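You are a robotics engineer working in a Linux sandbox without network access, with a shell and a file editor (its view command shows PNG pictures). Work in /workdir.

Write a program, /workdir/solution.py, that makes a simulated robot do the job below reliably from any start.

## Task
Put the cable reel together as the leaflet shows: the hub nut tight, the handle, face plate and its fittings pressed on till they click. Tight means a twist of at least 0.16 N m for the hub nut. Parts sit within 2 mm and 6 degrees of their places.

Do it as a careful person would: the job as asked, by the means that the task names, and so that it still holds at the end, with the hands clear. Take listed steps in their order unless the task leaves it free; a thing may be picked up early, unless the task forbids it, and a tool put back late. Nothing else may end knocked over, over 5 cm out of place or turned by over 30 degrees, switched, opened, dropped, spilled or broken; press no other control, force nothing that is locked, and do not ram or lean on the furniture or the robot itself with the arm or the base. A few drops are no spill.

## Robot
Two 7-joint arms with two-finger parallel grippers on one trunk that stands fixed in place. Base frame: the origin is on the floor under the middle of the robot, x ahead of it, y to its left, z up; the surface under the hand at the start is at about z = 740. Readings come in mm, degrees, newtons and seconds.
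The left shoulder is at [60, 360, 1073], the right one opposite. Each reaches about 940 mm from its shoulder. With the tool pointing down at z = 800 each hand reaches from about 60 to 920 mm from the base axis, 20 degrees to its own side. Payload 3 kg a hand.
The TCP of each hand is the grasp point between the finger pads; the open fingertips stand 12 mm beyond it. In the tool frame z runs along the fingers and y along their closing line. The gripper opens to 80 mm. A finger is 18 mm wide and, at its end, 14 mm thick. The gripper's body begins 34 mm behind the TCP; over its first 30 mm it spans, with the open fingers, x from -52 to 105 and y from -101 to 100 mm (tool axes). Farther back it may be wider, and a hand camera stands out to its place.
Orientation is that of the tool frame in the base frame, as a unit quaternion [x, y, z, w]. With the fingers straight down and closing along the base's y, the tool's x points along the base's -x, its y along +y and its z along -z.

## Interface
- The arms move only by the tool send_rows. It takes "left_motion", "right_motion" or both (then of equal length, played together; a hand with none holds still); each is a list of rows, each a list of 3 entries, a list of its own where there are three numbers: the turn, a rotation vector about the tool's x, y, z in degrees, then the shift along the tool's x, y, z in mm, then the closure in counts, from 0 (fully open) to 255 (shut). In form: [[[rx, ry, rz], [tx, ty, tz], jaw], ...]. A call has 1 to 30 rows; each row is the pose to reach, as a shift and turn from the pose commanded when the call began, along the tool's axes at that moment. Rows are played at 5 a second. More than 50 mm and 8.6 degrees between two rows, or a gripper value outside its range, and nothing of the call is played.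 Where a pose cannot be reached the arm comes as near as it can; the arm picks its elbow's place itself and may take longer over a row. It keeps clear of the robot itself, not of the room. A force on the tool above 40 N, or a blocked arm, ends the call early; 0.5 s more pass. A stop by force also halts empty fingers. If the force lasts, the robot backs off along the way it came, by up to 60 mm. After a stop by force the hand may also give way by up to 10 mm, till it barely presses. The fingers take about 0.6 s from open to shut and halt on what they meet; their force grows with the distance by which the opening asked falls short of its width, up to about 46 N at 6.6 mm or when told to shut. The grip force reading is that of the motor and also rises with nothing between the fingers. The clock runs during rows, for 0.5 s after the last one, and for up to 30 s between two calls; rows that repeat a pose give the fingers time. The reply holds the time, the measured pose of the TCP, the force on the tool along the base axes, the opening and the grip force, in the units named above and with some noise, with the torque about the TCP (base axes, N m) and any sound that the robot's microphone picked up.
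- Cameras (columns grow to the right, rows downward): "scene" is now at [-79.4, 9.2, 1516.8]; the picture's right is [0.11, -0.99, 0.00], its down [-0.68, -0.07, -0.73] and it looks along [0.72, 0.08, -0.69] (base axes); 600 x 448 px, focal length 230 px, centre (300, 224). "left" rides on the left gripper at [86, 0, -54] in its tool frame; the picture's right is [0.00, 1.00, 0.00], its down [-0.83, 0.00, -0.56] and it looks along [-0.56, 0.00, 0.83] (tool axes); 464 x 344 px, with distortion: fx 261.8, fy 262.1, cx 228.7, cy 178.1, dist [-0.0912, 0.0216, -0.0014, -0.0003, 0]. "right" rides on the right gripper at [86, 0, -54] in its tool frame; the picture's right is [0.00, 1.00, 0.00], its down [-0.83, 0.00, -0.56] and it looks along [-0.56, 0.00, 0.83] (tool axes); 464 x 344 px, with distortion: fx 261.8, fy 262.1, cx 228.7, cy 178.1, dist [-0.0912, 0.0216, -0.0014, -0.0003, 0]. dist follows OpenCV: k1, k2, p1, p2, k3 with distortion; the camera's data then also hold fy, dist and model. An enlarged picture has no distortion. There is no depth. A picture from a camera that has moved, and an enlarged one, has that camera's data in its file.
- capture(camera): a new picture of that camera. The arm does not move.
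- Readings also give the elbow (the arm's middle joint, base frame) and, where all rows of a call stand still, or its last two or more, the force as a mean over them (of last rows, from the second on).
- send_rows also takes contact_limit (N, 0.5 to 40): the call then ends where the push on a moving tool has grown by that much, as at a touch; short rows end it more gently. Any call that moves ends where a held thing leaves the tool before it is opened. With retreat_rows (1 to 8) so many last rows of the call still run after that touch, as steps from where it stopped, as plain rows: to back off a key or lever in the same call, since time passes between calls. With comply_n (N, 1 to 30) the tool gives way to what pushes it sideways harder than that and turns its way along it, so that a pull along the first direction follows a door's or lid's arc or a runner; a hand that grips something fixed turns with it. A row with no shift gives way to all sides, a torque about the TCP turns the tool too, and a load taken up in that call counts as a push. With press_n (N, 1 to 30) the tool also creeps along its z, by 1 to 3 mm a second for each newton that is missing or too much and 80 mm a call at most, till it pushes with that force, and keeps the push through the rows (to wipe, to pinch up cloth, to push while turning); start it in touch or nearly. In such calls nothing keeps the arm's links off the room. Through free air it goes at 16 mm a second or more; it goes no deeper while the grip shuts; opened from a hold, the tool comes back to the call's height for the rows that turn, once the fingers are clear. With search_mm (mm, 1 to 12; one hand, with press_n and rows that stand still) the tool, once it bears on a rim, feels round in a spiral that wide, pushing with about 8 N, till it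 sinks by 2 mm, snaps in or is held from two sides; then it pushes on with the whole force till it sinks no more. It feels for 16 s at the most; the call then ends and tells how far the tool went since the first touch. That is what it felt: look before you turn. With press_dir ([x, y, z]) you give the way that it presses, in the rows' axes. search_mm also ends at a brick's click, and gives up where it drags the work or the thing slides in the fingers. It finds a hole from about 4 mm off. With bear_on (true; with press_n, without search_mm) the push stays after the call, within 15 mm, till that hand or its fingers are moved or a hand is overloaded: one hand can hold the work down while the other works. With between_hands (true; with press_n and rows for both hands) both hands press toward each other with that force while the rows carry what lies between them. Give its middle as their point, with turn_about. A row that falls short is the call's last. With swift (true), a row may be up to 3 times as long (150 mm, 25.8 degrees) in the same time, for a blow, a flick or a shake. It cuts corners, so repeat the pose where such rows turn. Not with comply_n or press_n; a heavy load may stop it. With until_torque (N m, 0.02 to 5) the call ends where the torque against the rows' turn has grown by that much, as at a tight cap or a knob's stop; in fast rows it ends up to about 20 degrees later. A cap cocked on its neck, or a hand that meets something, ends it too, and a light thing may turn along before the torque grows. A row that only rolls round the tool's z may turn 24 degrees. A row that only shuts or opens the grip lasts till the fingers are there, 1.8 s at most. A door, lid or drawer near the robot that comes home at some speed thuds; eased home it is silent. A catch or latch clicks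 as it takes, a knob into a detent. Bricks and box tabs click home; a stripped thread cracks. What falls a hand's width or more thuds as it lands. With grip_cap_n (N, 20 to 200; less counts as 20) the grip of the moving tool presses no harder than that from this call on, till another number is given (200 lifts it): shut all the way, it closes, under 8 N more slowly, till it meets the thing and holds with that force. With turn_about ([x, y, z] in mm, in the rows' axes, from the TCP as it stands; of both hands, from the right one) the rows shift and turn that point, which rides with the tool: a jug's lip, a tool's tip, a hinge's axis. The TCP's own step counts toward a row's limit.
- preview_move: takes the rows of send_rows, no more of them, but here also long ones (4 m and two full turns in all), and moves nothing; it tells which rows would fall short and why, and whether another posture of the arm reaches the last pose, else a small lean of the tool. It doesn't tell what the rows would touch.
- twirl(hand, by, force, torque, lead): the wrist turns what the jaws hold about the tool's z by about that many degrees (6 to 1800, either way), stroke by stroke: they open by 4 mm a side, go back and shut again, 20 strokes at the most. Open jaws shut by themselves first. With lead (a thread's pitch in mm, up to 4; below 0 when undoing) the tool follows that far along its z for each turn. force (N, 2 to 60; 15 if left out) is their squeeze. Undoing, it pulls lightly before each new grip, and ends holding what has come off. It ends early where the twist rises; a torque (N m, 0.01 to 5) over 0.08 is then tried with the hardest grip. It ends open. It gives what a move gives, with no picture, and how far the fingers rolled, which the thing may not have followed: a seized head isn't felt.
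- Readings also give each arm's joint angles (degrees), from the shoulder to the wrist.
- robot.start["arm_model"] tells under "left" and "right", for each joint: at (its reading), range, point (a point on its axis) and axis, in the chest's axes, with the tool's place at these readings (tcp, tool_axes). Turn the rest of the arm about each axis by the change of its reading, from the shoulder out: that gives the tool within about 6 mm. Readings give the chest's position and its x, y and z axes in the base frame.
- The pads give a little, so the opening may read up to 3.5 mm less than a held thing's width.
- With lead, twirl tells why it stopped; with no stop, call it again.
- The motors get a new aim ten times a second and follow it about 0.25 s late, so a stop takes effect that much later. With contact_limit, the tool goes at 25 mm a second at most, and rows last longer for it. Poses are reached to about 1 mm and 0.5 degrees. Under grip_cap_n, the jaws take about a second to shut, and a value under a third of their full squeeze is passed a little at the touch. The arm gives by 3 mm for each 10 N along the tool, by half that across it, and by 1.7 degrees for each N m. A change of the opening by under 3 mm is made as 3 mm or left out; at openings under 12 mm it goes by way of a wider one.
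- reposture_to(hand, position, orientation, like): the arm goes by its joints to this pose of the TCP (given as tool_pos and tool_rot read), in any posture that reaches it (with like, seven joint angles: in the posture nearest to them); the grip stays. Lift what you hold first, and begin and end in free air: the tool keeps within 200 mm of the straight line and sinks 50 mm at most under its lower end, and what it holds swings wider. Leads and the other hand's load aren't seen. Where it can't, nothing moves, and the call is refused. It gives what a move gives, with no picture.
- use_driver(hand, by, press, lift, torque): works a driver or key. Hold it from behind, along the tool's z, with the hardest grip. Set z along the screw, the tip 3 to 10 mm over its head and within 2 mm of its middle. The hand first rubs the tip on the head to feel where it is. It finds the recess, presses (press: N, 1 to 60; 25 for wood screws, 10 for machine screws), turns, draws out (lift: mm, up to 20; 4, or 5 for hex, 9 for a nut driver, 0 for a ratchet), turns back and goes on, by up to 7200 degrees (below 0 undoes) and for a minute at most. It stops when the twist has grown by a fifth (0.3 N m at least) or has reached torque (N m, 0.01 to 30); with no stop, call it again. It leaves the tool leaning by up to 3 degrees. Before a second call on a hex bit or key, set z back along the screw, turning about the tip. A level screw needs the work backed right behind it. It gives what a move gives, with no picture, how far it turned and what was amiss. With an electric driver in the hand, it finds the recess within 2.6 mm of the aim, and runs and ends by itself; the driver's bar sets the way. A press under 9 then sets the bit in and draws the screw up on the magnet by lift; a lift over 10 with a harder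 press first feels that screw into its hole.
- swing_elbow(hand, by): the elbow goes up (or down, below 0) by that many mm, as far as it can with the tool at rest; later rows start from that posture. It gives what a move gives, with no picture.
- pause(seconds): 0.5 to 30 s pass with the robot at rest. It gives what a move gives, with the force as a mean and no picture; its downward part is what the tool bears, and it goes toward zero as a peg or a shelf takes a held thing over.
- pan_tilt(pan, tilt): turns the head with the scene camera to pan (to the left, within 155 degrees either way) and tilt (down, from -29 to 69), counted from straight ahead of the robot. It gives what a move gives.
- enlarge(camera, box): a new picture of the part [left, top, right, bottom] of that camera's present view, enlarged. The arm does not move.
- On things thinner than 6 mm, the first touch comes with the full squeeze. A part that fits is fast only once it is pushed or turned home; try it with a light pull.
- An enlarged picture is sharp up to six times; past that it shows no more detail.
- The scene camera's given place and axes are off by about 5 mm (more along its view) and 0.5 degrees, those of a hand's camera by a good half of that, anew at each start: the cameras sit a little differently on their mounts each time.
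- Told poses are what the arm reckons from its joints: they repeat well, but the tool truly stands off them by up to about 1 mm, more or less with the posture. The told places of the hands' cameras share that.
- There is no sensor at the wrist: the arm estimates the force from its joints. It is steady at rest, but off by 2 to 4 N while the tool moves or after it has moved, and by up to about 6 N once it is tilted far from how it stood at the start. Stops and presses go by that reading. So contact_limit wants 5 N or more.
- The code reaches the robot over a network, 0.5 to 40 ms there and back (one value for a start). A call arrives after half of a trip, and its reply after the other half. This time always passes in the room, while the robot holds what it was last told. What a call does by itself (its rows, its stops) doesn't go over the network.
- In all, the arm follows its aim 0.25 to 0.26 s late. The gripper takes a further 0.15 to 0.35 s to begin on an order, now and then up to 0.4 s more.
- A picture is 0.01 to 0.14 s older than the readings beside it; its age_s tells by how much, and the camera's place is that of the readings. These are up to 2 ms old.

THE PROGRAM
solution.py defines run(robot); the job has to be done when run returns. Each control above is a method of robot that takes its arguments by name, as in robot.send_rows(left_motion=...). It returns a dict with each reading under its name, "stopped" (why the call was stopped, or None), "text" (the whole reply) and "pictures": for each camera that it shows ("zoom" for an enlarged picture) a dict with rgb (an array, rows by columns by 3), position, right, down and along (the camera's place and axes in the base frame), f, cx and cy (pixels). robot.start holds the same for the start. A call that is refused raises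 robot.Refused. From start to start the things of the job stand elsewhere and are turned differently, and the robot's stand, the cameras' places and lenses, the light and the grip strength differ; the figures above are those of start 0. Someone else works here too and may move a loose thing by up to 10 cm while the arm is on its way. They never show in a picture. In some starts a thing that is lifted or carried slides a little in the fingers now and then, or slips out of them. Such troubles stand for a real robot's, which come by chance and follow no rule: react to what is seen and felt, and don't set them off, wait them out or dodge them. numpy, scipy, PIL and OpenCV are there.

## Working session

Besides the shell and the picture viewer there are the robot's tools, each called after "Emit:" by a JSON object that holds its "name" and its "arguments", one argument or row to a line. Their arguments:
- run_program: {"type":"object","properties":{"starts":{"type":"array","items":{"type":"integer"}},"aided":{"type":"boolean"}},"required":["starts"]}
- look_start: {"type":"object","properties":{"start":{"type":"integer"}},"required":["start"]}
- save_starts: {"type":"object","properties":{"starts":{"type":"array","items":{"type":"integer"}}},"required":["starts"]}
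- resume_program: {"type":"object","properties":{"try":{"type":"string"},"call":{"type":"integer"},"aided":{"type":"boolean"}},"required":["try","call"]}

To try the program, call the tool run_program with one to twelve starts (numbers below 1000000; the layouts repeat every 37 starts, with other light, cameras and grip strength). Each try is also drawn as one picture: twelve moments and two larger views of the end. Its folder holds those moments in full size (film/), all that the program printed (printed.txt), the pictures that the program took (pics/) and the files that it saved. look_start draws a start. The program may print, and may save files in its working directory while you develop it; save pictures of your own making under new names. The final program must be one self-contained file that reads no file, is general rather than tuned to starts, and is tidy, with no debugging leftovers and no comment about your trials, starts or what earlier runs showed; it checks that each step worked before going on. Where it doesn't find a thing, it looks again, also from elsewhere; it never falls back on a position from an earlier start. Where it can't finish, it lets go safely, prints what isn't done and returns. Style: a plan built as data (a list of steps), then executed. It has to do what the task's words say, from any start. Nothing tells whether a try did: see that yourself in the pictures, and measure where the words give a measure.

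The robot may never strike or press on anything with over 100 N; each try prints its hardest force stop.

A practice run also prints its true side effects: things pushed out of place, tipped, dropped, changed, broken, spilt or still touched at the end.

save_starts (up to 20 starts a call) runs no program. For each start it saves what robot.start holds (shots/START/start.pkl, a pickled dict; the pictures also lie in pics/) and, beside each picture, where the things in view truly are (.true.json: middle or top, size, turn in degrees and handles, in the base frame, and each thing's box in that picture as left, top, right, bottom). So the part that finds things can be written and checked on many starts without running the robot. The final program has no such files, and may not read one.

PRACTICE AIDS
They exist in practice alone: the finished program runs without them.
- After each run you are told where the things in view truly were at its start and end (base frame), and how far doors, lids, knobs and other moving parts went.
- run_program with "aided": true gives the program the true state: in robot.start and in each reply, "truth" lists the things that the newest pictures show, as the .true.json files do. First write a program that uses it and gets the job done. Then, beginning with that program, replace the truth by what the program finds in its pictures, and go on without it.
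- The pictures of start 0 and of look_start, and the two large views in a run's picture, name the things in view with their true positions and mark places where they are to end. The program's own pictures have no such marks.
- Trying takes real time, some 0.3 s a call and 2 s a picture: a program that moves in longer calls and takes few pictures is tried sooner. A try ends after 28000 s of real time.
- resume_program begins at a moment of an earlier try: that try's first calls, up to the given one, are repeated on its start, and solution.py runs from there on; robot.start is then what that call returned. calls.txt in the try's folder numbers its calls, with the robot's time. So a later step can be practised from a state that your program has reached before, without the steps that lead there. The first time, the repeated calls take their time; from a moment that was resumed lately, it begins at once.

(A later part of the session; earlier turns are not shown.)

```bash
cd /workdir; cat src/l_skills.py src/m_plan.py
```

```text
# ---------------------------------------------------------------- the work itself

THREAD_PITCH = 1.25
TIGHT = 0.4         # N m to which the nut is drawn, well over what is asked
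HOVER = 60          # from where a hand looks at what it is about to take


@dataclass
class Fitting:
    """A part's place on the reel, and how it gets there."""
    kind: Kind
    host: Kind
    seat: np.ndarray            # in the host's frame
    entry: float                # height over the seat at which it first meets the host
    drop: float = 0.0           # height over the seat at which it is let go
    poke: tuple = None          # for one that clicks: a point of it to press on with the fingertips, and their gap
    part: Part = None
    is_home: bool = False

    @property
    def in_shell(self):
        return self.seat if self.host is REEL_SHELL else PLATE_SEAT @ self.seat


class Fitter:
    def __init__(self, robot):
        self.link, self.bench = Link(robot), Bench()
        self.mover = Mover(self.link, self.bench)
        self.planner, self.eyes = self.mover.planner, Eyes(self.link, self.bench, self.mover)

    # ------------------------------------------------------------ finding

    def survey(self):
        self.bench.parts.clear()
        self.eyes.take_stock(self.eyes.find_board(), [kind for kind in KINDS for _ in range(kind.count)])

    def host(self, kind):
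        if not any(part.kind is kind for part in self.bench.parts):
            self.eyes.find(kind)
        return self.bench.the(kind)

    def look_from_above(self, part, hand=None, slack=(3, 3, 0.3, 0.1, 0.1, 3), reach=4):
        """Go and look at a part on the bench; returns whether it is there."""
        distance = 130 + 1.2 * part.kind.solid.radius
        _, hand, tool, _ = self.planner.viewpoints(part.middle, distance, 60, hand or self.mover.active, self.bench.joined_to(part))
        self.mover.travel(hand, tool, gap=60)
        return self.eyes.look(hand, part, slack, reach)

    def sight_reel(self, hand=None):
        """Make sure where the reel stands, finding it anew if it has been moved."""
        shell = self.host(REEL_SHELL)
        top = next((part for part in self.bench.joined_to(shell) if part.kind is FACE_PLATE), shell)
        if not self.look_from_above(top, hand):
            self.eyes.find_reel(shell)
            if not self.look_from_above(top, hand):
                raise Setback("the reel isn't to be seen")

    # ------------------------------------------------------------ carrying

    def fetch(self, kind, goal):
        """Get a part of that kind into a hand, held so that it can be brought to the goal; returns it and the hop."""
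        for _ in range(12):
            parts = self.bench.loose(kind) or [self.eyes.find(kind)]
            hop, part = min(((self.planner.route(part, goal, self.mover.active), part) for part in parts),
                            key=lambda pair: min(pair[0].price, 99) - 3 * pair[1].is_sure)
            if not part.is_sure:
                self.eyes.inspect(part)
            elif not np.isfinite(hop.price):
                part.is_sure = False
                raise Setback(f"there is no way to take the {kind.name} to its place")
            elif self.take(part, hop):
                if hop.is_last:
                    return part, hop
                self.put_down(part, hop.end)
        raise Setback(f"the {kind.name} can't be got into a good hold")

    def approach(self, part, hop):
        """Bring the open fingers around a part, after a look at it; returns whether it was still there."""
        hand, mover = hop.hand, self.mover
        grasp = inverse(part.pose) @ hop.start @ hop.grasp
        hover = part.pose @ grasp @ shift(z=-HOVER - 0.5 * part.kind.solid.radius)
        hover[2, 3] = max(hover[2, 3], self.planner.clearance(hand, hover, hover, 60) + 20)
        mover.travel(hand, hover, gap=max(opening_for(hop.width), 40))
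        lies_flat = part.kind.stance_of(part.pose)[1] < 0.5
        if not self.eyes.look(hand, part, (3, 3, 0.3, 0.1, 0.1, 4) if lies_flat else (1.5, 1.5, 0.7, 1.5, 1.5, 2), 3.5):
            part.is_sure = False
            return False
        if part.kind.is_round:
            part.seen_at(moved_to(swung(hop.start[:3, 2] * np.sign(hop.start[:3, 2] @ part.pose[:3, 2]), part.pose[:3, 2])
                                  @ hop.start @ hop.grasp @ inverse(grasp), part.pose[:3, 3]))
        tool = part.pose @ grasp
        mover.travel(hand, shift(z=22) @ tool, gap=opening_for(hop.width))
        if hand.creep(tool, 7) and hand.pose[2, 3] > tool[2, 3] + 1.5:
            part.is_sure = False
            raise Setback(f"the fingers met something over the {part.kind.name}")
        hand.settle(tool, tolerance=0.5, tries=2)
        return True

    def take(self, part, hop):
        hand = hop.hand
        if part.kind is FACE_PLATE and hop.is_last:
            self.sight_reel(hand)       # the plate, once held, hides it
        grasp = inverse(part.pose) @ hop.start @ hop.grasp
        if not self.approach(part, hop):
            return False
        self.mover.grip(hand, part, hop.width)
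        part.placing = part.pose @ grasp @ inverse(hop.grasp)
        part.hand_over(holder=hand)
        part.placing[1, 3] = inverse(hop.grasp)[1, 3]
        self.mover.lift(hand, 15, 60)
        return True

    def put_down(self, part, pose):
        """Set the held part on the board at about that pose."""
        hand, kind = part.holder, part.kind
        self.mover.travel(hand, shift(z=20) @ pose @ inverse(part.placing))
        tool = pose @ inverse(part.placing)
        self.eyes.look_in_hand(hand, part)
        lowest = place(tool @ part.placing, kind.solid.creases[:, :3])[:, 2].min()
        hand.creep(shift(z=BOARD_TOP + 0.2 - lowest) @ tool, 6)
        self.mover.check_load(hand)
        self.mover.release(hand, part)
        part.placing = self.bench.settled(kind, part.pose, 25)
        part.is_sure = kind.stance_of(part.pose)[1] < 0.5
        self.mover.lift(hand, 25)

    def clear_hands(self):
        """After a setback: put down what is held, and come away."""
        for hand in self.mover.hands:
            part, hand.aim = self.bench.held_by(hand), hand.pose
            if part:
                self.mover.lift(hand, 25, 50)
                self.put_down(part, self.planner.way_out(hand, part))
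                part.is_sure = False
            elif hand.pose[2, 3] < SAFE_HEIGHT:
                if hand.reading("grip_force") > 5 and hand.gap > 2:
                    hand.open_to(min(hand.gap + 9, 80))
                hand.move(shift(z=SAFE_HEIGHT - hand.aim[2, 3]) @ hand.aim, speed=80)

    def recover(self):
        self.clear_hands()
        if self.bench.parts:
            self.sight_reel()

    def withdraw(self):
        self.clear_hands()
        for hand in self.mover.hands:
            self.mover.park(hand)

    def make_room(self, fittings):
        """Slide the reel to where the coming fittings can be reached with ease, if it doesn't stand so."""
        self.sight_reel()
        shell, work = self.bench.the(REEL_SHELL), []
        for fitting in fittings:
            free = [part for part in self.bench.loose(fitting.kind) if all(part is not other for other, _ in work)]
            work += [(part, shift(z=fitting.drop) @ fitting.in_shell) for part in free[:1] if fitting.part is None]
        choice = self.planner.better_place(shell, work)
        if choice:
            member, hop = choice
            if not self.approach(member, hop):
                raise Setback("the reel isn't where it was")
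            hand, start = hop.hand, shell.pose
            self.mover.grip(hand, member, hop.width)
            hold, end = inverse(start) @ shift(z=0.3) @ hand.aim, hop.end @ inverse(member.pose) @ start
            count = int(max(norm((end - start)[:3, 3]) / 10, norm(turn_between(start, end)) / 5)) + 2
            stopped = hand.play([slid(start, end, share) @ hold for share in np.linspace(0, 1, count)])
            shell.seen_at(moved_to(levelled(hand.pose @ inverse(hold)), (*(hand.pose @ inverse(hold))[:2, 3], start[2, 3])))
            hand.open_to(opening_for(hop.width) + 2)
            self.mover.lift(hand, 35)
            self.sight_reel(hand)
            if stopped:
                raise Setback(f"the reel didn't slide freely ({stopped})")

    # ------------------------------------------------------------ fitting

    def fit_part(self, fitting):
        """Put a part in its place and, if it is one that clicks, press it home."""
        if fitting.part is None:
            host = self.host(fitting.host)
            goal = shift(z=fitting.drop) @ host.pose @ fitting.seat
            part, hop = self.fetch(fitting.kind, goal)
            self.insert(fitting, part, host, fitting.seat @ inverse(goal) @ hop.end)
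        if fitting.poke and not fitting.is_home:
            self.press_home(fitting)
        self.confirm(fitting)

    def insert(self, fitting, part, host, seat):
        hand, mover = part.holder, self.mover

        def tool_at(rise):
            return shift(z=rise) @ host.pose @ seat @ inverse(part.placing)

        def rise():
            return part.pose[2, 3] - (host.pose @ seat)[2, 3]

        for attempt in range(4):
            self.aim_at(part, host, tool_at(fitting.entry + (70 if part.kind is WINDING_DRUM else 25)))
            if not np.isfinite(tool_prices(hand, self.bench.relief(), tool_at(fitting.drop + 1)[None], np.array([hand.gap]))[0]):
                raise Setback(f"the {part.kind.name} has shifted too far in the fingers")
            seat = seat @ rot_z((0, 0, 1.5, -3)[attempt])
            mover.go(hand, tool_at(fitting.entry + 3), 50)
            hand.settle(tool_at(fitting.entry + 3), part.placing[:3, 3], tries=3)
            self.link.sounds.clear()
            end = fitting.drop or -2
            if hand.creep(tool_at(end), 6) and rise() > fitting.drop + 3:
                hand.push(10, rows=3, search_mm=4)
                if rise() > fitting.drop + 3 and not self.link.has_snapped():
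                    hand.creep(shift(z=end - rise()) @ hand.aim, 6)
            mover.check_load(hand)
            if rise() < max(fitting.drop + 3, fitting.entry - 3.5) or self.link.has_snapped():
                break
            mover.lift(hand, fitting.entry + 6 - rise(), 40)
        else:
            raise Setback(f"the {part.kind.name} doesn't go into its place")
        if fitting.poke and part.kind is not CARRYING_HANDLE:
            fitting.is_home = self.bear_down(hand)
        mover.release(hand, part, host)
        part.placing, fitting.part = seat, part
        if part.kind is HUB_NUT:
            part.placing = shift(z=fitting.drop + 1) @ seat
        mover.lift(hand, 30)

    def aim_at(self, part, host, tool):
        """From over the seat, see where the host is and how the part sits in the fingers."""
        hand = part.holder
        self.mover.travel(hand, tool)
        if not self.eyes.look_in_hand(hand, part):
            self.mover.check_load(hand)
            raise Setback(f"the {part.kind.name} can't be made out in the fingers")
        if part.kind is not FACE_PLATE and not self.eyes.look(hand, host, (1.5, 1.5, 0.3, 0.1, 0.1, 0.6)):
            raise Setback("the reel isn't where it was")

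    def bear_down(self, hand):
        """Press down, harder and harder, until there is a click; returns whether there was."""
        for force in (18, 30):
            if not self.link.has_snapped():
                hand.push(force, comply_n=1.5)
        return self.link.has_snapped()

    def press_home(self, fitting):
        """Press on a placed part with the fingertips until it clicks."""
        part, (point, gap) = fitting.part, fitting.poke
        yaws = range(0, 360, 15) if gap == 0 else (90, 270) if part.kind is CARRYING_HANDLE else range(0, 360, 90)
        tools = [part.host.pose @ fitting.seat @ tool_pose(point, yaw, lean) @ shift(z=-FINGERTIP) for yaw in yaws for lean in (0, -8, 8)]
        price, hand, tool = self.planner.best_tool([shift(z=3) @ tool for tool in tools], gap, [part], self.mover.active)
        if not np.isfinite(price):
            raise Setback(f"the {part.kind.name} is out of reach for pressing")
        self.mover.travel(hand, shift(z=12) @ tool, gap=gap)
        self.link.sounds.clear()
        hand.creep(shift(z=-8) @ tool, 6)
        for depth in (8, 14, 22):
            if not self.bear_down(hand):
                hand.play([shift(z=-depth) @ hand.aim] * 3)
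        fitting.is_home = self.link.has_snapped()
        hand.aim = hand.pose
        self.mover.go(hand, shift(z=35) @ tool, 60)
        if not fitting.is_home:
            self.confirm(fitting)
            raise Setback(f"the {part.kind.name} doesn't click")

    def confirm(self, fitting):
        """See that a part sits in its place."""
        part, hand = fitting.part, self.mover.active
        self.mover.travel(hand, shift(z=25 + 0.6 * part.kind.solid.radius) @ hand.aim, gap=max(hand.gap, 40))
        view = self.eyes.view(hand, place(part.pose, part.kind.solid.creases[:, :3]), 8, part)
        result = self.eyes.refit(part, view, (1, 1, 3, 1.5, 1.5, 1.5), 3)
        error = place(inverse(part.pose) @ result.pose, part.kind.solid.middle) - part.kind.solid.middle
        if result.score < SEEN or norm(error[:2]) > 3 or abs(error[2]) > 3:
            self.bench.lose(part)
            fitting.part, fitting.is_home = None, False
            raise Setback(f"the {part.kind.name} doesn't sit in its place")

    # ------------------------------------------------------------ the nut and the plate's bearing

    def tighten(self, fitting):
        """Run the nut down, then draw it tight while pressing the reel onto the board."""
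        nut, shell = fitting.part, fitting.part.host
        tools = [shell.pose @ nut.placing @ tool_pose((0, 0, 11 + PAD_CENTRE), yaw) for yaw in range(0, 360, 10)]
        hand = self.planner.best_tool(tools, 42, [nut], self.mover.active)[1]
        tool = min(tools, key=lambda pose: abs(hand.posture(pose[None])[3][0] + 45))
        self.mover.travel(hand, shift(z=HOVER) @ tool, gap=42)
        self.eyes.look(hand, shell, (1.5, 1.5, 0.3, 0.1, 0.1, 0.6))
        for _ in range(14):
            tool = moved_to(tool, place(nut.pose, (0, 0, 11 + PAD_CENTRE)))
            self.mover.go(hand, tool, 50)
            hand.settle(tool, tolerance=0.4, tries=2)
            reply = self.link.call("twirl", hand=hand.side, by=360, force=20, lead=THREAD_PITCH, torque=0.12)
            hand.aim = hand.pose
            height = max(nut.placing[2, 3] + hand.pose[2, 3] - tool[2, 3], fitting.seat[2, 3])
            nut.placing = moved_to(nut.placing, (0, 0, height))
            if reply["stopped"] and height < fitting.seat[2, 3] + 2:
                break
        else:
            raise Setback("the hub nut doesn't run down")
        nut.placing = fitting.seat
        self.mover.go(hand, moved_to(tool, place(nut.pose, (0, 0, 11.5 + PAD_CENTRE))), 40)
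        self.mover.grip(hand, nut, 31.2)
        hand.rest()
        slack, twist = hand.reading("moment")[2], 0.0
        for _ in range(25):
            turned = hand.aim @ rot_z(2 if twist > 0.1 else 4)
            hand.play([turned] * 3, press_n=15)
            twist = hand.reading("moment")[2] - slack
            if twist > TIGHT:
                break
        hand.open_to(42)
        self.mover.lift(hand, 30)
        self.confirm(fitting)
        if twist <= TIGHT:
            raise Setback("the hub nut doesn't come tight")

    def align_plate(self):
        """The plate turns with the drum: bring its label back toward the handle if it has been turned."""
        plate, handle, socket = (self.bench.the(kind) for kind in (FACE_PLATE, CARRYING_HANDLE, SOCKET_MODULE))
        for _ in range(3):
            self.sight_reel()
            seen = plate.pose
            if not self.look_from_above(handle, slack=(6, 6, 0.5, 0.2, 0.2, 4), reach=8):
                raise Setback("the handle isn't to be seen")
            bearing = wrap(heading(place(inverse(seen), handle.middle)) + 90)
            plate.placing = PLATE_SEAT @ rot_z(-bearing)
            plate.seen_at(seen)
            if abs(bearing) < 2.5:
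                return
            _, hop = self.planner.slide([socket], seen @ rot_z(bearing) @ inverse(seen), self.bench.relief(socket))
            if np.isfinite(hop.price) and self.approach(socket, hop):
                self.mover.grip(hop.hand, socket, hop.width)
                self.mover.go(hop.hand, plate.pose @ rot_z(bearing) @ inverse(plate.pose) @ hop.hand.aim, 30)
                hop.hand.open_to(opening_for(hop.width))
                self.mover.lift(hop.hand, 35)
                plate.placing = PLATE_SEAT
        raise Setback("the face plate's label doesn't point to the handle")


# ---------------------------------------------------------------- the plan

PLATE_SEAT = shift(z=47.5)
TRIES = 4       # of one step


@dataclass
class Step:
    title: str
    skill: object       # a method of Fitter
    arguments: tuple = ()


def make_plan():
    """The leaflet's steps, in its order."""
    nut = Fitting(HUB_NUT, REEL_SHELL, shift(z=34), entry=11.5, drop=6.5)
    inside = [Fitting(CARRYING_HANDLE, REEL_SHELL, shift(0, -122.4, 16.8), entry=14.5, poke=((0, 15.4, 17), 76)),
              Fitting(LEAD_GUIDE, REEL_SHELL, shift(90, 0, 9), entry=44),
              Fitting(NYLON_WASHER, REEL_SHELL, shift(z=8.5), entry=37, drop=7),
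              Fitting(WINDING_DRUM, REEL_SHELL, shift(z=16.8), entry=29),
              Fitting(NYLON_WASHER, REEL_SHELL, shift(z=25.4), entry=20),
              nut]
    outside = [Fitting(FACE_PLATE, REEL_SHELL, PLATE_SEAT, entry=6, poke=((0, 0, 24.6), 46)),
               Fitting(SOCKET_MODULE, FACE_PLATE, shift(z=9.4), entry=16, poke=((0, 0, 24.3), 28)),
               Fitting(RESET_CAP, FACE_PLATE, shift(*CAP_PIN, 17.5), entry=7, poke=((0, 0, 11), 0)),
               Fitting(PILOT_LENS, FACE_PLATE, shift(*LENS_PIN, 17.5), entry=7, poke=((0, 0, 11), 0)),
               *(Fitting(WINDING_PEG, FACE_PLATE, shift(*pin, 17), entry=9, poke=((0, 0, 24), 0)) for pin in PEG_PINS)]

    def fit_all(fittings):
        return [Step("bring the shell within reach", Fitter.make_room, (fittings,)),
                *(Step(f"fit the {fitting.kind.name}", Fitter.fit_part, (fitting,)) for fitting in fittings)]

    return [Step("find the parts", Fitter.survey),
            *fit_all(inside),
            Step("tighten the hub nut", Fitter.tighten, (nut,)),
            *fit_all(outside),
            Step("turn the face plate's label toward the handle", Fitter.align_plate)]


def carry_out(step, fitter, setbacks):
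    """Do one step, recovering from setbacks; returns whether it is done."""
    for attempt in range(TRIES):
        try:
            if attempt:
                fitter.recover()
            step.skill(fitter, *step.arguments)
            return True
        except setbacks as setback:
            print(f"{step.title}: {setback}")
    return False


def run(robot):
    fitter, plan, setbacks = Fitter(robot), make_plan(), (Setback, robot.Refused)
    while plan and carry_out(plan[0], fitter, setbacks):
        plan.pop(0)
    carry_out(Step("take the hands away", Fitter.withdraw), fitter, setbacks)
    print("Not done: " + "; ".join(step.title for step in plan) if plan else "The cable reel is put together.")
```

View /workdir/start0/pics/000_scene.png

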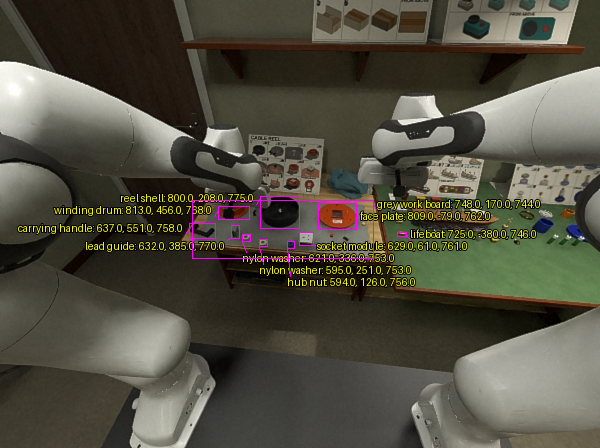

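Emit:
{"name": "run_program", "arguments": {
  "starts": [11]
}}

```text
start 11: the program ran to its end; ended at 1093 s after 622 calls; force stops 0; side effects: none; picture: runs/019_start11/film.png
truly, at the start (base frame, mm): reel shell middle [616.0, 31.0, 775.0], turned -81.0 degrees; lead guide middle [416.0, 223.0, 770.0], turned 126.0 degrees; nylon washer middle [407.0, 165.0, 753.0], turned 158.0 degrees; nylon washer middle [415.0, 100.0, 753.0], turned -90.0 degrees; winding drum middle [660.0, 262.0, 768.0], turned 66.0 degrees; carrying handle middle [445.0, 363.0, 758.0], turned 28.0 degrees; hub nut middle [364.0, -6.0, 753.0], turned 78.0 degrees; face plate middle [653.0, -207.0, 762.0], turned -87.0 degrees; socket module middle [430.0, -34.0, 761.0], turned -90.0 degrees; reset cap middle [516.0, -130.0, 754.0], turned 53.0 degrees; pilot lens middle [527.0, -251.0, 754.0], turned -156.0 degrees; winding peg middle [597.0, -356.0, 756.0], turned -9.0 degrees; grey work board middle [550.0, 20.0, 744.0], turned -90.0 degrees; lifeboat middle [525.0, -530.0, 746.0], turned -90.0 degrees; reel leaflet middle [916.0, 68.0, 873.0], turned -92.0 degrees; cabin block middle [625.0, -535.0, 747.0], turned -90.0 degrees
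truly, at the end (base frame, mm): reel shell middle [621.0, 64.0, 775.0], turned -75.0 degrees; lead guide middle [653.0, -21.0, 779.0], turned 105.0 degrees; winding drum middle [631.0, 67.0, 785.0], turned 39.0 degrees; carrying handle middle [512.0, 35.0, 775.0], turned -75.0 degrees; face plate middle [631.0, 67.0, 810.0], turned -78.0 degrees; socket module middle [631.0, 66.0, 819.0], turned -78.0 degrees; reset cap middle [642.0, 120.0, 820.0], turned -23.0 degrees; pilot lens middle [662.0, 22.0, 820.0], turned -62.0 degrees; winding peg middle [582.0, 121.0, 826.0], turned 146.0 degrees; winding peg middle [702.0, 81.0, 827.0], turned 101.0 degrees; lifeboat middle [525.0, -530.0, 746.0], turned -90.0 degrees; lifeboat middle [525.0, -600.0, 746.0], turned -90.0 degrees; radar mast middle [525.0, -670.0, 758.0], turned -90.0 degrees; cabin block middle [625.0, -535.0, 747.0], turned -90.0 degrees; long deckhouse middle [720.0, -550.0, 748.0], turned -90.0 degrees
[-61.6 -40.1  15.8] [-1.8 -0.1 16.3]
[522 t934]   see winding peg  0.85/161 [-2.1 -3.5  0.5] [-4.   1.6  0. ] v076
fit the winding peg: the winding peg doesn't sit in its place
[526 t942]   see face plate  0.66/740 [-0.8 -2.2 -0.5] [ 0.1 -0.   1.7] v077
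[534 t957]   search winding peg 0.71 [ 406.9 -391.3  747.4] tilt 92 head -6 yaw -81 ['v078', 'v079']
[534 t957]  take winding peg right price 54.0 last False width 24.0 lean 25 10 [ 406.9 -391.3  747.4] [ 515.3 -159.3  757. ]
[540 t974]   see winding peg  0.87/129 [ 0.3  0.  -0.2] [-0.1 -1.4 -0.2] v080
[545 t981]   grip 23.4 [ 1.1 -0.9  0.8]
[550 t988]   see winding peg held 0.71/80 [ 0.7  0.1 -0.7] [-0.4 -0.3  0.1] v081
[551 t990]   release winding peg [ 522.3 -169.9  756.9] [ 0.5 -0.6  1.7]
[553 t992]  take winding peg right price 8.8 last True width 14.0 lean 50 40 [ 522.3 -169.8  756.5] [580.9 120.4 814.7]
[557 t1000]   see winding peg  0.79/169 [-0.8 -0.3 -0.5] [ 0.   0.  -0.1] v082
[562 t1007]   grip 12.5 [-1.3 -1.6  1.6]
[568 t1017]   see winding peg held 0.78/72 [0.4 0.  0.4] [ 0.1  0.2 -0. ] v083
[570 t1018]   see face plate  0.52/425 [ 0.1 -0.2  0.4] [ 0.  -0.   0.1] v084
fit the winding peg: the right hand fell short of its aim (None)
fit the winding peg: the right hand fell short of its aim (None)
[577 t1028]   see winding peg held 0.64/71 [ 0.  -0.2  0. ] [-0.3  0.1  0. ] v085
[578 t1030]   release winding peg [420.2 230.2 761.8] [1.  0.9 1.3]
[584 t1038]   see face plate  0.67/768 [ 0.2 -0.3 -0.9] [ 0.   0.  -1.7] v086
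[591 t1048]   search winding peg 0.68 [420.3 230.3 760.9] tilt 0 head 171 yaw -1 ['v087', 'v088']
[591 t1048]  take winding peg right price 0.0 last True width 14.0 lean 0 0 [420.3 230.3 761.5] [582.6 121.3 814.2]
[594 t1053]   see winding peg  0.64/184 [-0.2 -0.8 -0.1] [-0.  -0.  -3.2] v089
[600 t1061]   grip 12.8 [ 0.1 -0.9  0.3]
[605 t1068]   see winding peg held 0.53/107 [0.6 0.4 0.1] [ 0.1  0.4 -0. ] v090
[607 t1069]   see face plate  0.65/426 [0.2 0.3 0.6] [-0.   0.1  0.2] v091
fit the winding peg: the right hand fell short of its aim (None)
[608 t1070] STEP take the hands away cpu 74
take the hands away: the right hand fell short of its aim (None)
[614 t1079]   see winding peg held 0.55/107 [ 0.1  0.1 -0. ] [-1.1  0.8 -0. ] v092
[615 t1081]   release winding peg [421.4 150.  761.5] [ 0.6 -0.1  1.8]
[621 t1089]   see face plate  0.68/769 [-0.2  0.1 -0.6] [ 0.  -0.  -0.2] v093
Not done: fit the winding peg; fit the winding peg; turn the face plate's label toward the handle
```

```bash
cd /workdir; cut -c1-260 runs/019_start11/printed.txt | head -150
```

```text
[0 t0] STEP find the parts cpu 0
[8 t12]   mount left [2.  3.6 0.5] [ 0.1 -0.1 -0. ]
[21 t25]   mount right [-2.1  1.6 -0.5] [-0.  -0.2 -0.4]
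[29 t31]   search reel shell 0.67 [616.2  31.4 775.4] tilt 0 head 46 yaw -81 []
[29 t31]   search face plate 0.72 [ 654.1 -207.   761.7] tilt 0 head 6 yaw -87 []
[29 t31]   search winding drum 0.85 [658.9 262.3 767.9] tilt 0 head -7 yaw 0 []
[29 t31]   search carrying handle 0.71 [444.  363.7 757.9] tilt 0 head -46 yaw 28 []
[29 t31]   search socket module 0.72 [430.1 -34.2 761.6] tilt 0 head 145 yaw -90 []
[29 t31]   search hub nut 0.62 [363.2  -5.3 751.6] tilt 42 head -178 yaw 14 []
[29 t31]   search nylon washer 0.86 [414.6 100.2 753.5] tilt 0 head 145 yaw -0 []
[29 t31]   search nylon washer 0.81 [406.6 165.  753.5] tilt 0 head 139 yaw -4 []
[29 t31]   search reset cap 0.82 [ 515.6 -130.2  755. ] tilt 0 head 178 yaw 0 []
[29 t31]   search pilot lens 0.81 [ 526.6 -251.1  755. ] tilt 0 head 156 yaw -5 []
[29 t31]   search lead guide 0.71 [415.6 223.1 770.8] tilt 0 head 55 yaw 127 []
[29 t31]   search winding peg 0.83 [ 595.3 -355.6  756.6] tilt 90 head -110 yaw 70 []
[29 t31]   search winding peg 0.72 [ 406.4 -391.4  747.2] tilt 98 head 177 yaw 179 []
[29 t31]   search winding peg 0.71 [354.3  78.2 746.4] tilt 92 head 76 yaw -99 []
[29 t31] STEP bring the shell within reach cpu 39
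[32 t65]   see reel shell  0.56/1237 [-0.8 -0.2  0.1] [ 0.  0. -0.] v003
[32 t65]  better [624.7  32.7] ('reel shell', 'left', np.float64(0.0), array([644.7,  32.7]), 0)
[36 t74]   see reel shell  0.68/989 [ 0.6 -0.2  0.5] [-0.  -0.   0.1] v004
[39 t79]     send_rows {'contact_limit': 7} stopped in row 4 (left hand): the force on the tool changed by as much as was asked; the commanded pose now lies on the row's line, as far along as th [] [657.5 118.4 814.6] F [-1.   0.8  1.2] Mz -0.16 gap 14.1
bring the shell within reach: the fingers met something over the reel shell
[43 t84]   see reel shell  0.07/1260 [ 0.3  1.5 -0.2] [ 0.   0.  -3.8] v005
[51 t89]   search reel shell 0.71 [563.8  79.2 775.4] tilt 0 head 44 yaw -76 []
[54 t95]   see reel shell  0.73/1268 [ 0.3 -0.4  0.3] [ 0.1 -0.1  0.1] v006
[57 t97]   see reel shell  0.73/1268 [0.1 0.4 0.3] [-0. -0.  0.] v007
[57 t97]  better [573.3  81.4] ('reel shell', 'right', np.float64(0.0), array([633.3,  61.4]), 0)
[61 t107]   see reel shell  0.68/1053 [ 0.1  0.2 -0.1] [-0.1  0.1 -0.1] v008
[67 t115]   grip 4.2 [-0.2 -0.4  0.6]
[74 t127]   see reel shell  0.66/1320 [ 1.6  3.  -0.3] [0.  0.  2.2] v009
[74 t127] STEP fit the carrying handle cpu 43
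[74 t127]  take carrying handle left price 2.7 last True width 15.7 lean 10 10 [444.  363.7 757.9] [515.3  31.6 766.5]
[79 t135]   see carrying handle  0.62/451 [ 0.8 -0.5  0.1] [ 0.  -0.1 -0. ] v010
[83 t142]   grip 16.0 [-0.5  0.7  2.4]
[89 t151]   see carrying handle held 0.60/306 [-0.1 -0.2  0.3] [-0.   0.8  0. ] v011
[91 t152]   see reel shell  0.65/514 [0.1 0.3 0.3] [ 0.  -0.1  0.1] v012
[96 t158]     send_rows {'contact_limit': 6} stopped in row 6 (left hand): the force on the tool changed by as much as was asked; the commanded pose now lies on the row's line, as far along as th [] [498.7  26.2 782.5] F [-0.3  1.4  2.2] Mz 0.06 gap 16.0
[96 t158]   release carrying handle [   0.5 -122.9   18.7] [-0.3  1.4  2.2]
[102 t168]     send_rows {'contact_limit': 6} stopped in row 5 (left hand): the force on the tool changed by as much as was asked; the commanded pose now lies on the row's line, as far along as th [] [531.6  36.7 799. ] F [-0.9 -0.2  1.9] Mz -0.12 gap 76.2
[103 t170]     send_rows {'press_n': 18}  [] [531.8  36.6 798.7] F [-2.1  1.8 18.3] Mz -0.09 gap 76.2
[104 t172]     send_rows {'press_n': 30}  ['heard: snap'] [531.3  36.8 797.5] F [-3.1  1.  30.1] Mz -0.08 gap 76.5
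fit the carrying handle: the left hand fell short of its aim (None)
[109 t178]   see reel shell  0.66/1180 [ 0.1 -0.2  0.1] [ 0.1 -0.   0. ] v013
[112 t181]   see carrying handle  0.64/488 [-0.  -0.3 -0.1] [-0.7  3.5  0.1] v014
[112 t181] STEP fit the lead guide cpu 44
[112 t181]  take lead guide left price 1.4 last True width 17 lean 10 10 [415.6 223.1 770.8] [657.8 -21.7 758.9]
[115 t185]   see lead guide  0.73/301 [ 0.6 -0.6  0.2] [0. 0. 0.] v015
[119 t190]   grip 16.3 [-0.9 -0.1  1.6]
[124 t197]   see lead guide held 0.78/270 [ 0.2  0.2 -0.1] [ 1.2  0.5 -0.3] v016
[126 t198]   see reel shell  0.63/765 [-0.7 -0.2 -0.1] [-0.   0.1 -0.1] v017
[131 t206]     send_rows {'contact_limit': 6} stopped in row 12 (left hand): the force on the tool changed by as much as was asked; the commanded pose now lies on the row's line, as far along as t [] [656.7 -22.3 797. ] F [-0.2  1.3  2.3] Mz 0.15 gap 16.3
[131 t206]   release lead guide [90.1  0.1  8.9] [-0.2  1.3  2.3]
[136 t212]   see lead guide  0.91/197 [-0.4  0.7  0.7] [0.1 0.1 0.2] v018
[136 t212] STEP fit the nylon washer cpu 44
[136 t212]  take nylon washer left price 0.5 last True width 36 lean 10 10 [414.6 100.2 753.5] [632.7  64.7 765.4]
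[140 t218]   see nylon washer  0.83/272 [ 0.8 -0.4  0. ] [-0.  0. -0.] v019
[143 t223]   grip 34.6 [-0.6 -0.2  2.6]
[148 t229]   see nylon washer held 0.85/233 [-0.4  0.2  0. ] [ 0.2  0.3 -0. ] v020
[150 t230]   see reel shell  0.61/831 [-0.   0.1  0.3] [0.  0.  0.3] v021
[155 t237]   release nylon washer [ 0.3 -0.1 15.9] [0.  1.8 0.6]
[160 t242]   see nylon washer  0.83/213 [ 0.  -0.1  0.2] [-0.1  0.   0. ] v022
[160 t242] STEP fit the winding drum cpu 45
[160 t242]  take winding drum left price 0.0 last True width 4 lean 0 0 [658.9 262.3 767.9] [632.6  64.8 767. ]
[164 t247]   see winding drum  0.68/881 [ 1.4 -0.4  0.1] [ 0.  0. -0.] v023
[168 t253]   grip 4.2 [-2.2  1.8  4.4]
[173 t259]   see winding drum held 0.70/485 [ 0.7  0.1 -0.2] [0.3 0.1 0. ] v024
[175 t260]   see reel shell  0.63/312 [-0.   0.2 -0. ] [-0.   0.  -0.8] v025
[180 t268]   release winding drum [-0.6  0.2 16.4] [-0.8  1.1  3.1]
[185 t274]   see winding drum  0.75/850 [ 0.4  0.3 -0.6] [ 0.  -0.3 -0. ] v026
[185 t274] STEP fit the nylon washer cpu 46
[185 t274]  take nylon washer left price 0.9 last True width 36 lean 10 10 [406.6 165.  753.5] [632.6  64.9 775.6]
[189 t279]   see nylon washer  0.81/272 [ 0.7 -0.3 -0. ] [-0.  0. -0.] v027
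[194 t285]   grip 34.6 [-0.1  1.2  1.9]
[199 t292]   see nylon washer held 0.86/232 [-0.7  0.4  0.1] [-0.1  0.8  0. ] v028
[201 t293]   see reel shell  0.66/757 [ 0.1  0.  -0.2] [0.1 0.  0.6] v029
[206 t300]     send_rows {'contact_limit': 6} stopped in row 7 (left hand): the force on the tool changed by as much as was asked; the commanded pose now lies on the row's line, as far along as th [] [633.1  64.5 789.5] F [-0.8  1.1  1.4] Mz -0.12 gap 34.6
[206 t300]   release nylon washer [ 0.1 -0.3 25.6] [-0.8  1.1  1.4]
[211 t305]   see nylon washer  0.88/246 [ 0.  -0.5  0.2] [-0.1  0.2  0. ] v030
[211 t305] STEP fit the hub nut cpu 46
[219 t317]   search hub nut 0.45 [363.4  -6.4 753.6] tilt 44 head -179 yaw 14 ['v031', 'v032']
[219 t317]  take hub nut left price 3.1 last True width 31.2 lean 34 10 [363.4  -6.4 753.6] [632.8  65.  790.5]
[222 t322]   see hub nut  0.62/385 [ 0.5 -0.4  1.3] [-0.9 -1.1 -0.1] v033
[226 t328]   grip 29.8 [0.3 1.5 1.4]
[232 t340]   see hub nut held 0.54/313 [ 1.1  0.6 -0.6] [ 0.7 -0.9  9.3] v034
[234 t342]   see reel shell  0.61/514 [ 0.1 -0.1  0.1] [-0.1 -0.  -0.5] v035
[239 t347]   release hub nut [-0.6 -0.5 41.7] [-1.2  2.4  3. ]
[244 t353]   see hub nut  0.60/384 [-2.  -0.1  1.7] [-0.3  1.4 -0.1] v036
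[244 t353] STEP tighten the hub nut cpu 49
[247 t358]   see reel shell  0.62/613 [-0.8  0.3  0.2] [0.  0.  0.7] v037
[249 t384]     twirl {'by': 360}  [] [632.   65.3 804.9] F [-0.9  1.   0.5] Mz -0.23 gap 48.3
[253 t413]     twirl {'by': 360}  [] [631.2  66.  803.7] F [-0.4  0.5  0.5] Mz -0.13 gap 48.3
[258 t443]     twirl {'by': 360}  [] [631.2  65.5 802.4] F [-0.5  0.9  2.9] Mz -0.24 gap 48.3
[263 t473]     twirl {'by': 360}  [] [632.   66.6 801.2] F [-0.5  0.1  1.6] Mz -0.14 gap 48.3
[268 t503]     twirl {'by': 360}  [] [632.   65.7 799.9] F [-1.6  0.7  1.6] Mz -0.28 gap 48.3
[273 t543]     twirl {'by': 360} the twist at the wrist rose to the torque asked for [] [630.6  66.4 798.1] F [-1.2  0.3  1.5] Mz -0.21 gap 48.3
[275 t549]   grip 29.8 [-1.   1.1  1.1]
[277 t551]     send_rows {'press_n': 15}  [] [633.   64.7 799.1] F [-5.8  4.1 14.8] Mz 0.11 gap 29.8
[278 t552]     send_rows {'press_n': 15}  [] [633.   64.6 799.1] F [-6.   5.1 15.5] Mz 0.03 gap 29.8
[279 t553]     send_rows {'press_n': 15}  [] [633.   64.6 799.1] F [-5.   3.8 14.2] Mz 0.08 gap 29.8
[280 t554]     send_rows {'press_n': 15}  [] [633.   64.5 799.1] F [-5.8  2.9 13. ] Mz 0.0 gap 29.8
[281 t555]     send_rows {'press_n': 15}  [] [633.   64.5 799.1] F [-6.6  2.3 14.8] Mz -0.08 gap 29.8
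[282 t556]     send_rows {'press_n': 15}  [] [633.   64.4 799.1] F [-5.7  1.5 15.1] Mz 0.11 gap 29.8
[283 t558]     send_rows {'press_n': 15}  [] [633.   64.4 799.1] F [-4.8  3.  14.9] Mz 0.17 gap 29.8
[284 t559]     send_rows {'press_n': 15}  [] [632.9  64.4 799.1] F [-4.7  1.2 15. ] Mz 0.19 gap 29.8
[285 t560]     send_rows {'press_n': 15}  [] [633.   64.3 799. ] F [-5.3  1.4 14.5] Mz 0.5 gap 29.8
[290 t566]   see hub nut  0.59/386 [0.5 1.6 1.1] [ 1.5 -0.3 -5.7] v038
[290 t566] STEP bring the shell within reach cpu 50
[294 t573]   see reel shell  0.65/808 [ 0.7  1.2 -0.5] [-0.  -0.1 -0.7] v039
[294 t573]  better [632.8  66.3] None
[294 t573] STEP fit the face plate cpu 51
[294 t573]  take face plate right price 1.5 last True width 58.5 lean 0 0 [ 654.1 -207.   761.7] [632.8  66.3 797.3]
[298 t582]   see reel shell  0.67/803 [ 0.3  0.3 -0.3] [ 0.  -0.  -1.4] v040
[301 t586]   see face plate  0.76/1004 [-0.6 -0.2  0.5] [ 0.   0.  -0.1] v041
[304 t591]   grip 58.6 [-0.4 -0.5  2.4]
[309 t598]   see face plate held 0.62/722 [0.2 0.  0.6] [0.  0.1 0. ] v042
[314 t604]     send_rows {'contact_limit': 6} stopped in row 5 (right hand): the force on the tool changed by as much as was asked; the commanded pose now lies on the row's line, as far along as t [] [632.3  66.2 828.5] F [ 0.7 -0.2  1.5] Mz 0.15 gap 58.6
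[315 t606]     send_rows {'press_n': 18}  [] [633.2  66.6 828. ] F [ 0.  -1.5 15.3] Mz 0.06 gap 58.6
[316 t608]     send_rows {'press_n': 30}  ['heard: snap'] [633.  67. 827.] F [ 0.2 -2.  27.9] Mz 0.05 gap 58.6
[316 t608]   release face plate [-0.6  0.5 47.7] [ 0.2 -2.  27.9]
fit the face plate: the right hand fell short of its aim (None)
[322 t617]   see face plate  0.72/1134 [-0.5 -0.5 -0.2] [-0.2  0.1  2. ] v043
[325 t620]   see face plate  0.76/1144 [-0.  -0.4 -0. ] [-0.1  0.  -0. ] v044
[325 t620] STEP fit the socket module cpu 52
[325 t620]  take socket module right price 0.4 last True width 58.9 lean 10 10 [430.1 -34.2 761.6] [632.7  65.8 806.2]
[328 t625]   see socket module  0.85/324 [ 0.2  0.  -0.3] [ 0.  -0.   0.3] v045
[331 t630]   grip 57.9 [-0.8  0.4  1.2]
[336 t637]   see socket module held 0.74/316 [ 0.5  0.1 -0.1] [ 0.2 -0.4  0. ] v046
[338 t638]   see face plate  0.73/618 [-0.1 -0.5 -0.2] [0.1 0.1 0.1] v047
[343 t644]     send_rows {'contact_limit': 6} stopped in row 7 (right hand): the force on the tool changed by as much as was asked; the commanded pose now lies on the row's line, as far along as t [] [633.2  65.1 836.8] F [ 0.7 -0.4  2.3] Mz 0.2 gap 57.9
[344 t646]     send_rows {'press_n': 18}  [] [633.6  66.2 836.3] F [-0.6 -1.7 17.1] Mz 0.13 gap 57.9
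[345 t648]     send_rows {'press_n': 30}  ['heard: snap'] [634.   66.2 835.9] F [-0.6 -1.2 28.7] Mz 0.07 gap 57.9
[345 t648]   release socket module [-0.5  1.7  9.6] [-0.6 -1.2 28.7]
[346 t650]     send_rows {}  ['heard: pop'] [634.1  66.1 837. ] F [ 0.1 -0.6  0.5] Mz 0.01 gap 66.9
fit the socket module: the right hand fell short of its aim (None)
[351 t657]   see face plate  0.72/857 [0.6 0.8 0.3] [-0.1  0.1  0.2] v048
[354 t660]   see socket module  0.90/342 [ 0.  -0.2  0.7] [ 0.2 -0.4  0.2] v049
[354 t660] STEP fit the reset cap cpu 53
[354 t660]  take reset cap right price 0.6 last True width 16.0 lean 10 10 [ 515.6 -130.2  755. ] [640.4 120.6 814.2]
[358 t667]   see reset cap  0.79/172 [ 1.6 -0.3 -0.2] [ 0.   0.  -5.6] v050
[361 t672]   grip 14.4 [ 0.7 -0.3  1.3]
[366 t680]   see reset cap held 0.66/92 [ 0.   0.9 -0.3] [-0.3  0.1  0. ] v051
[368 t681]   see face plate  0.73/396 [-0.2 -0.4  0.4] [-0.  -0.1 -0. ] v052
[372 t686]     send_rows {'contact_limit': 6} stopped in row 5 (right hand): the force on the tool changed by as much as was asked; the commanded pose now lies on the row's line, as far along as t [] [641.1 119.1 830.1] F [-0.3 -0.1  2.9] Mz 0.11 gap 14.4
[373 t688]     send_rows {'press_n': 18}  [] [641.1 119.5 829.6] F [-1.2 -0.2 18.1] Mz 0.11 gap 14.4
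[374 t690]     send_rows {'press_n': 30}  ['heard: snap'] [640.7 119.6 828.3] F [ 0.9  2.9 28. ] Mz 0.14 gap 14.4
[374 t690]   release reset cap [-51.   23.   16.4] [ 0.9  2.9 28. ]
fit the reset cap: the right hand fell short of its aim (None)
[380 t698]   see face plate  0.68/875 [ 0.2 -0.2 -0.5] [0.  0.1 0.6] v053
[383 t701]   see reset cap  0.76/148 [-0.2  0.1 -0.1] [ 0.1 -0.4  0. ] v054
```

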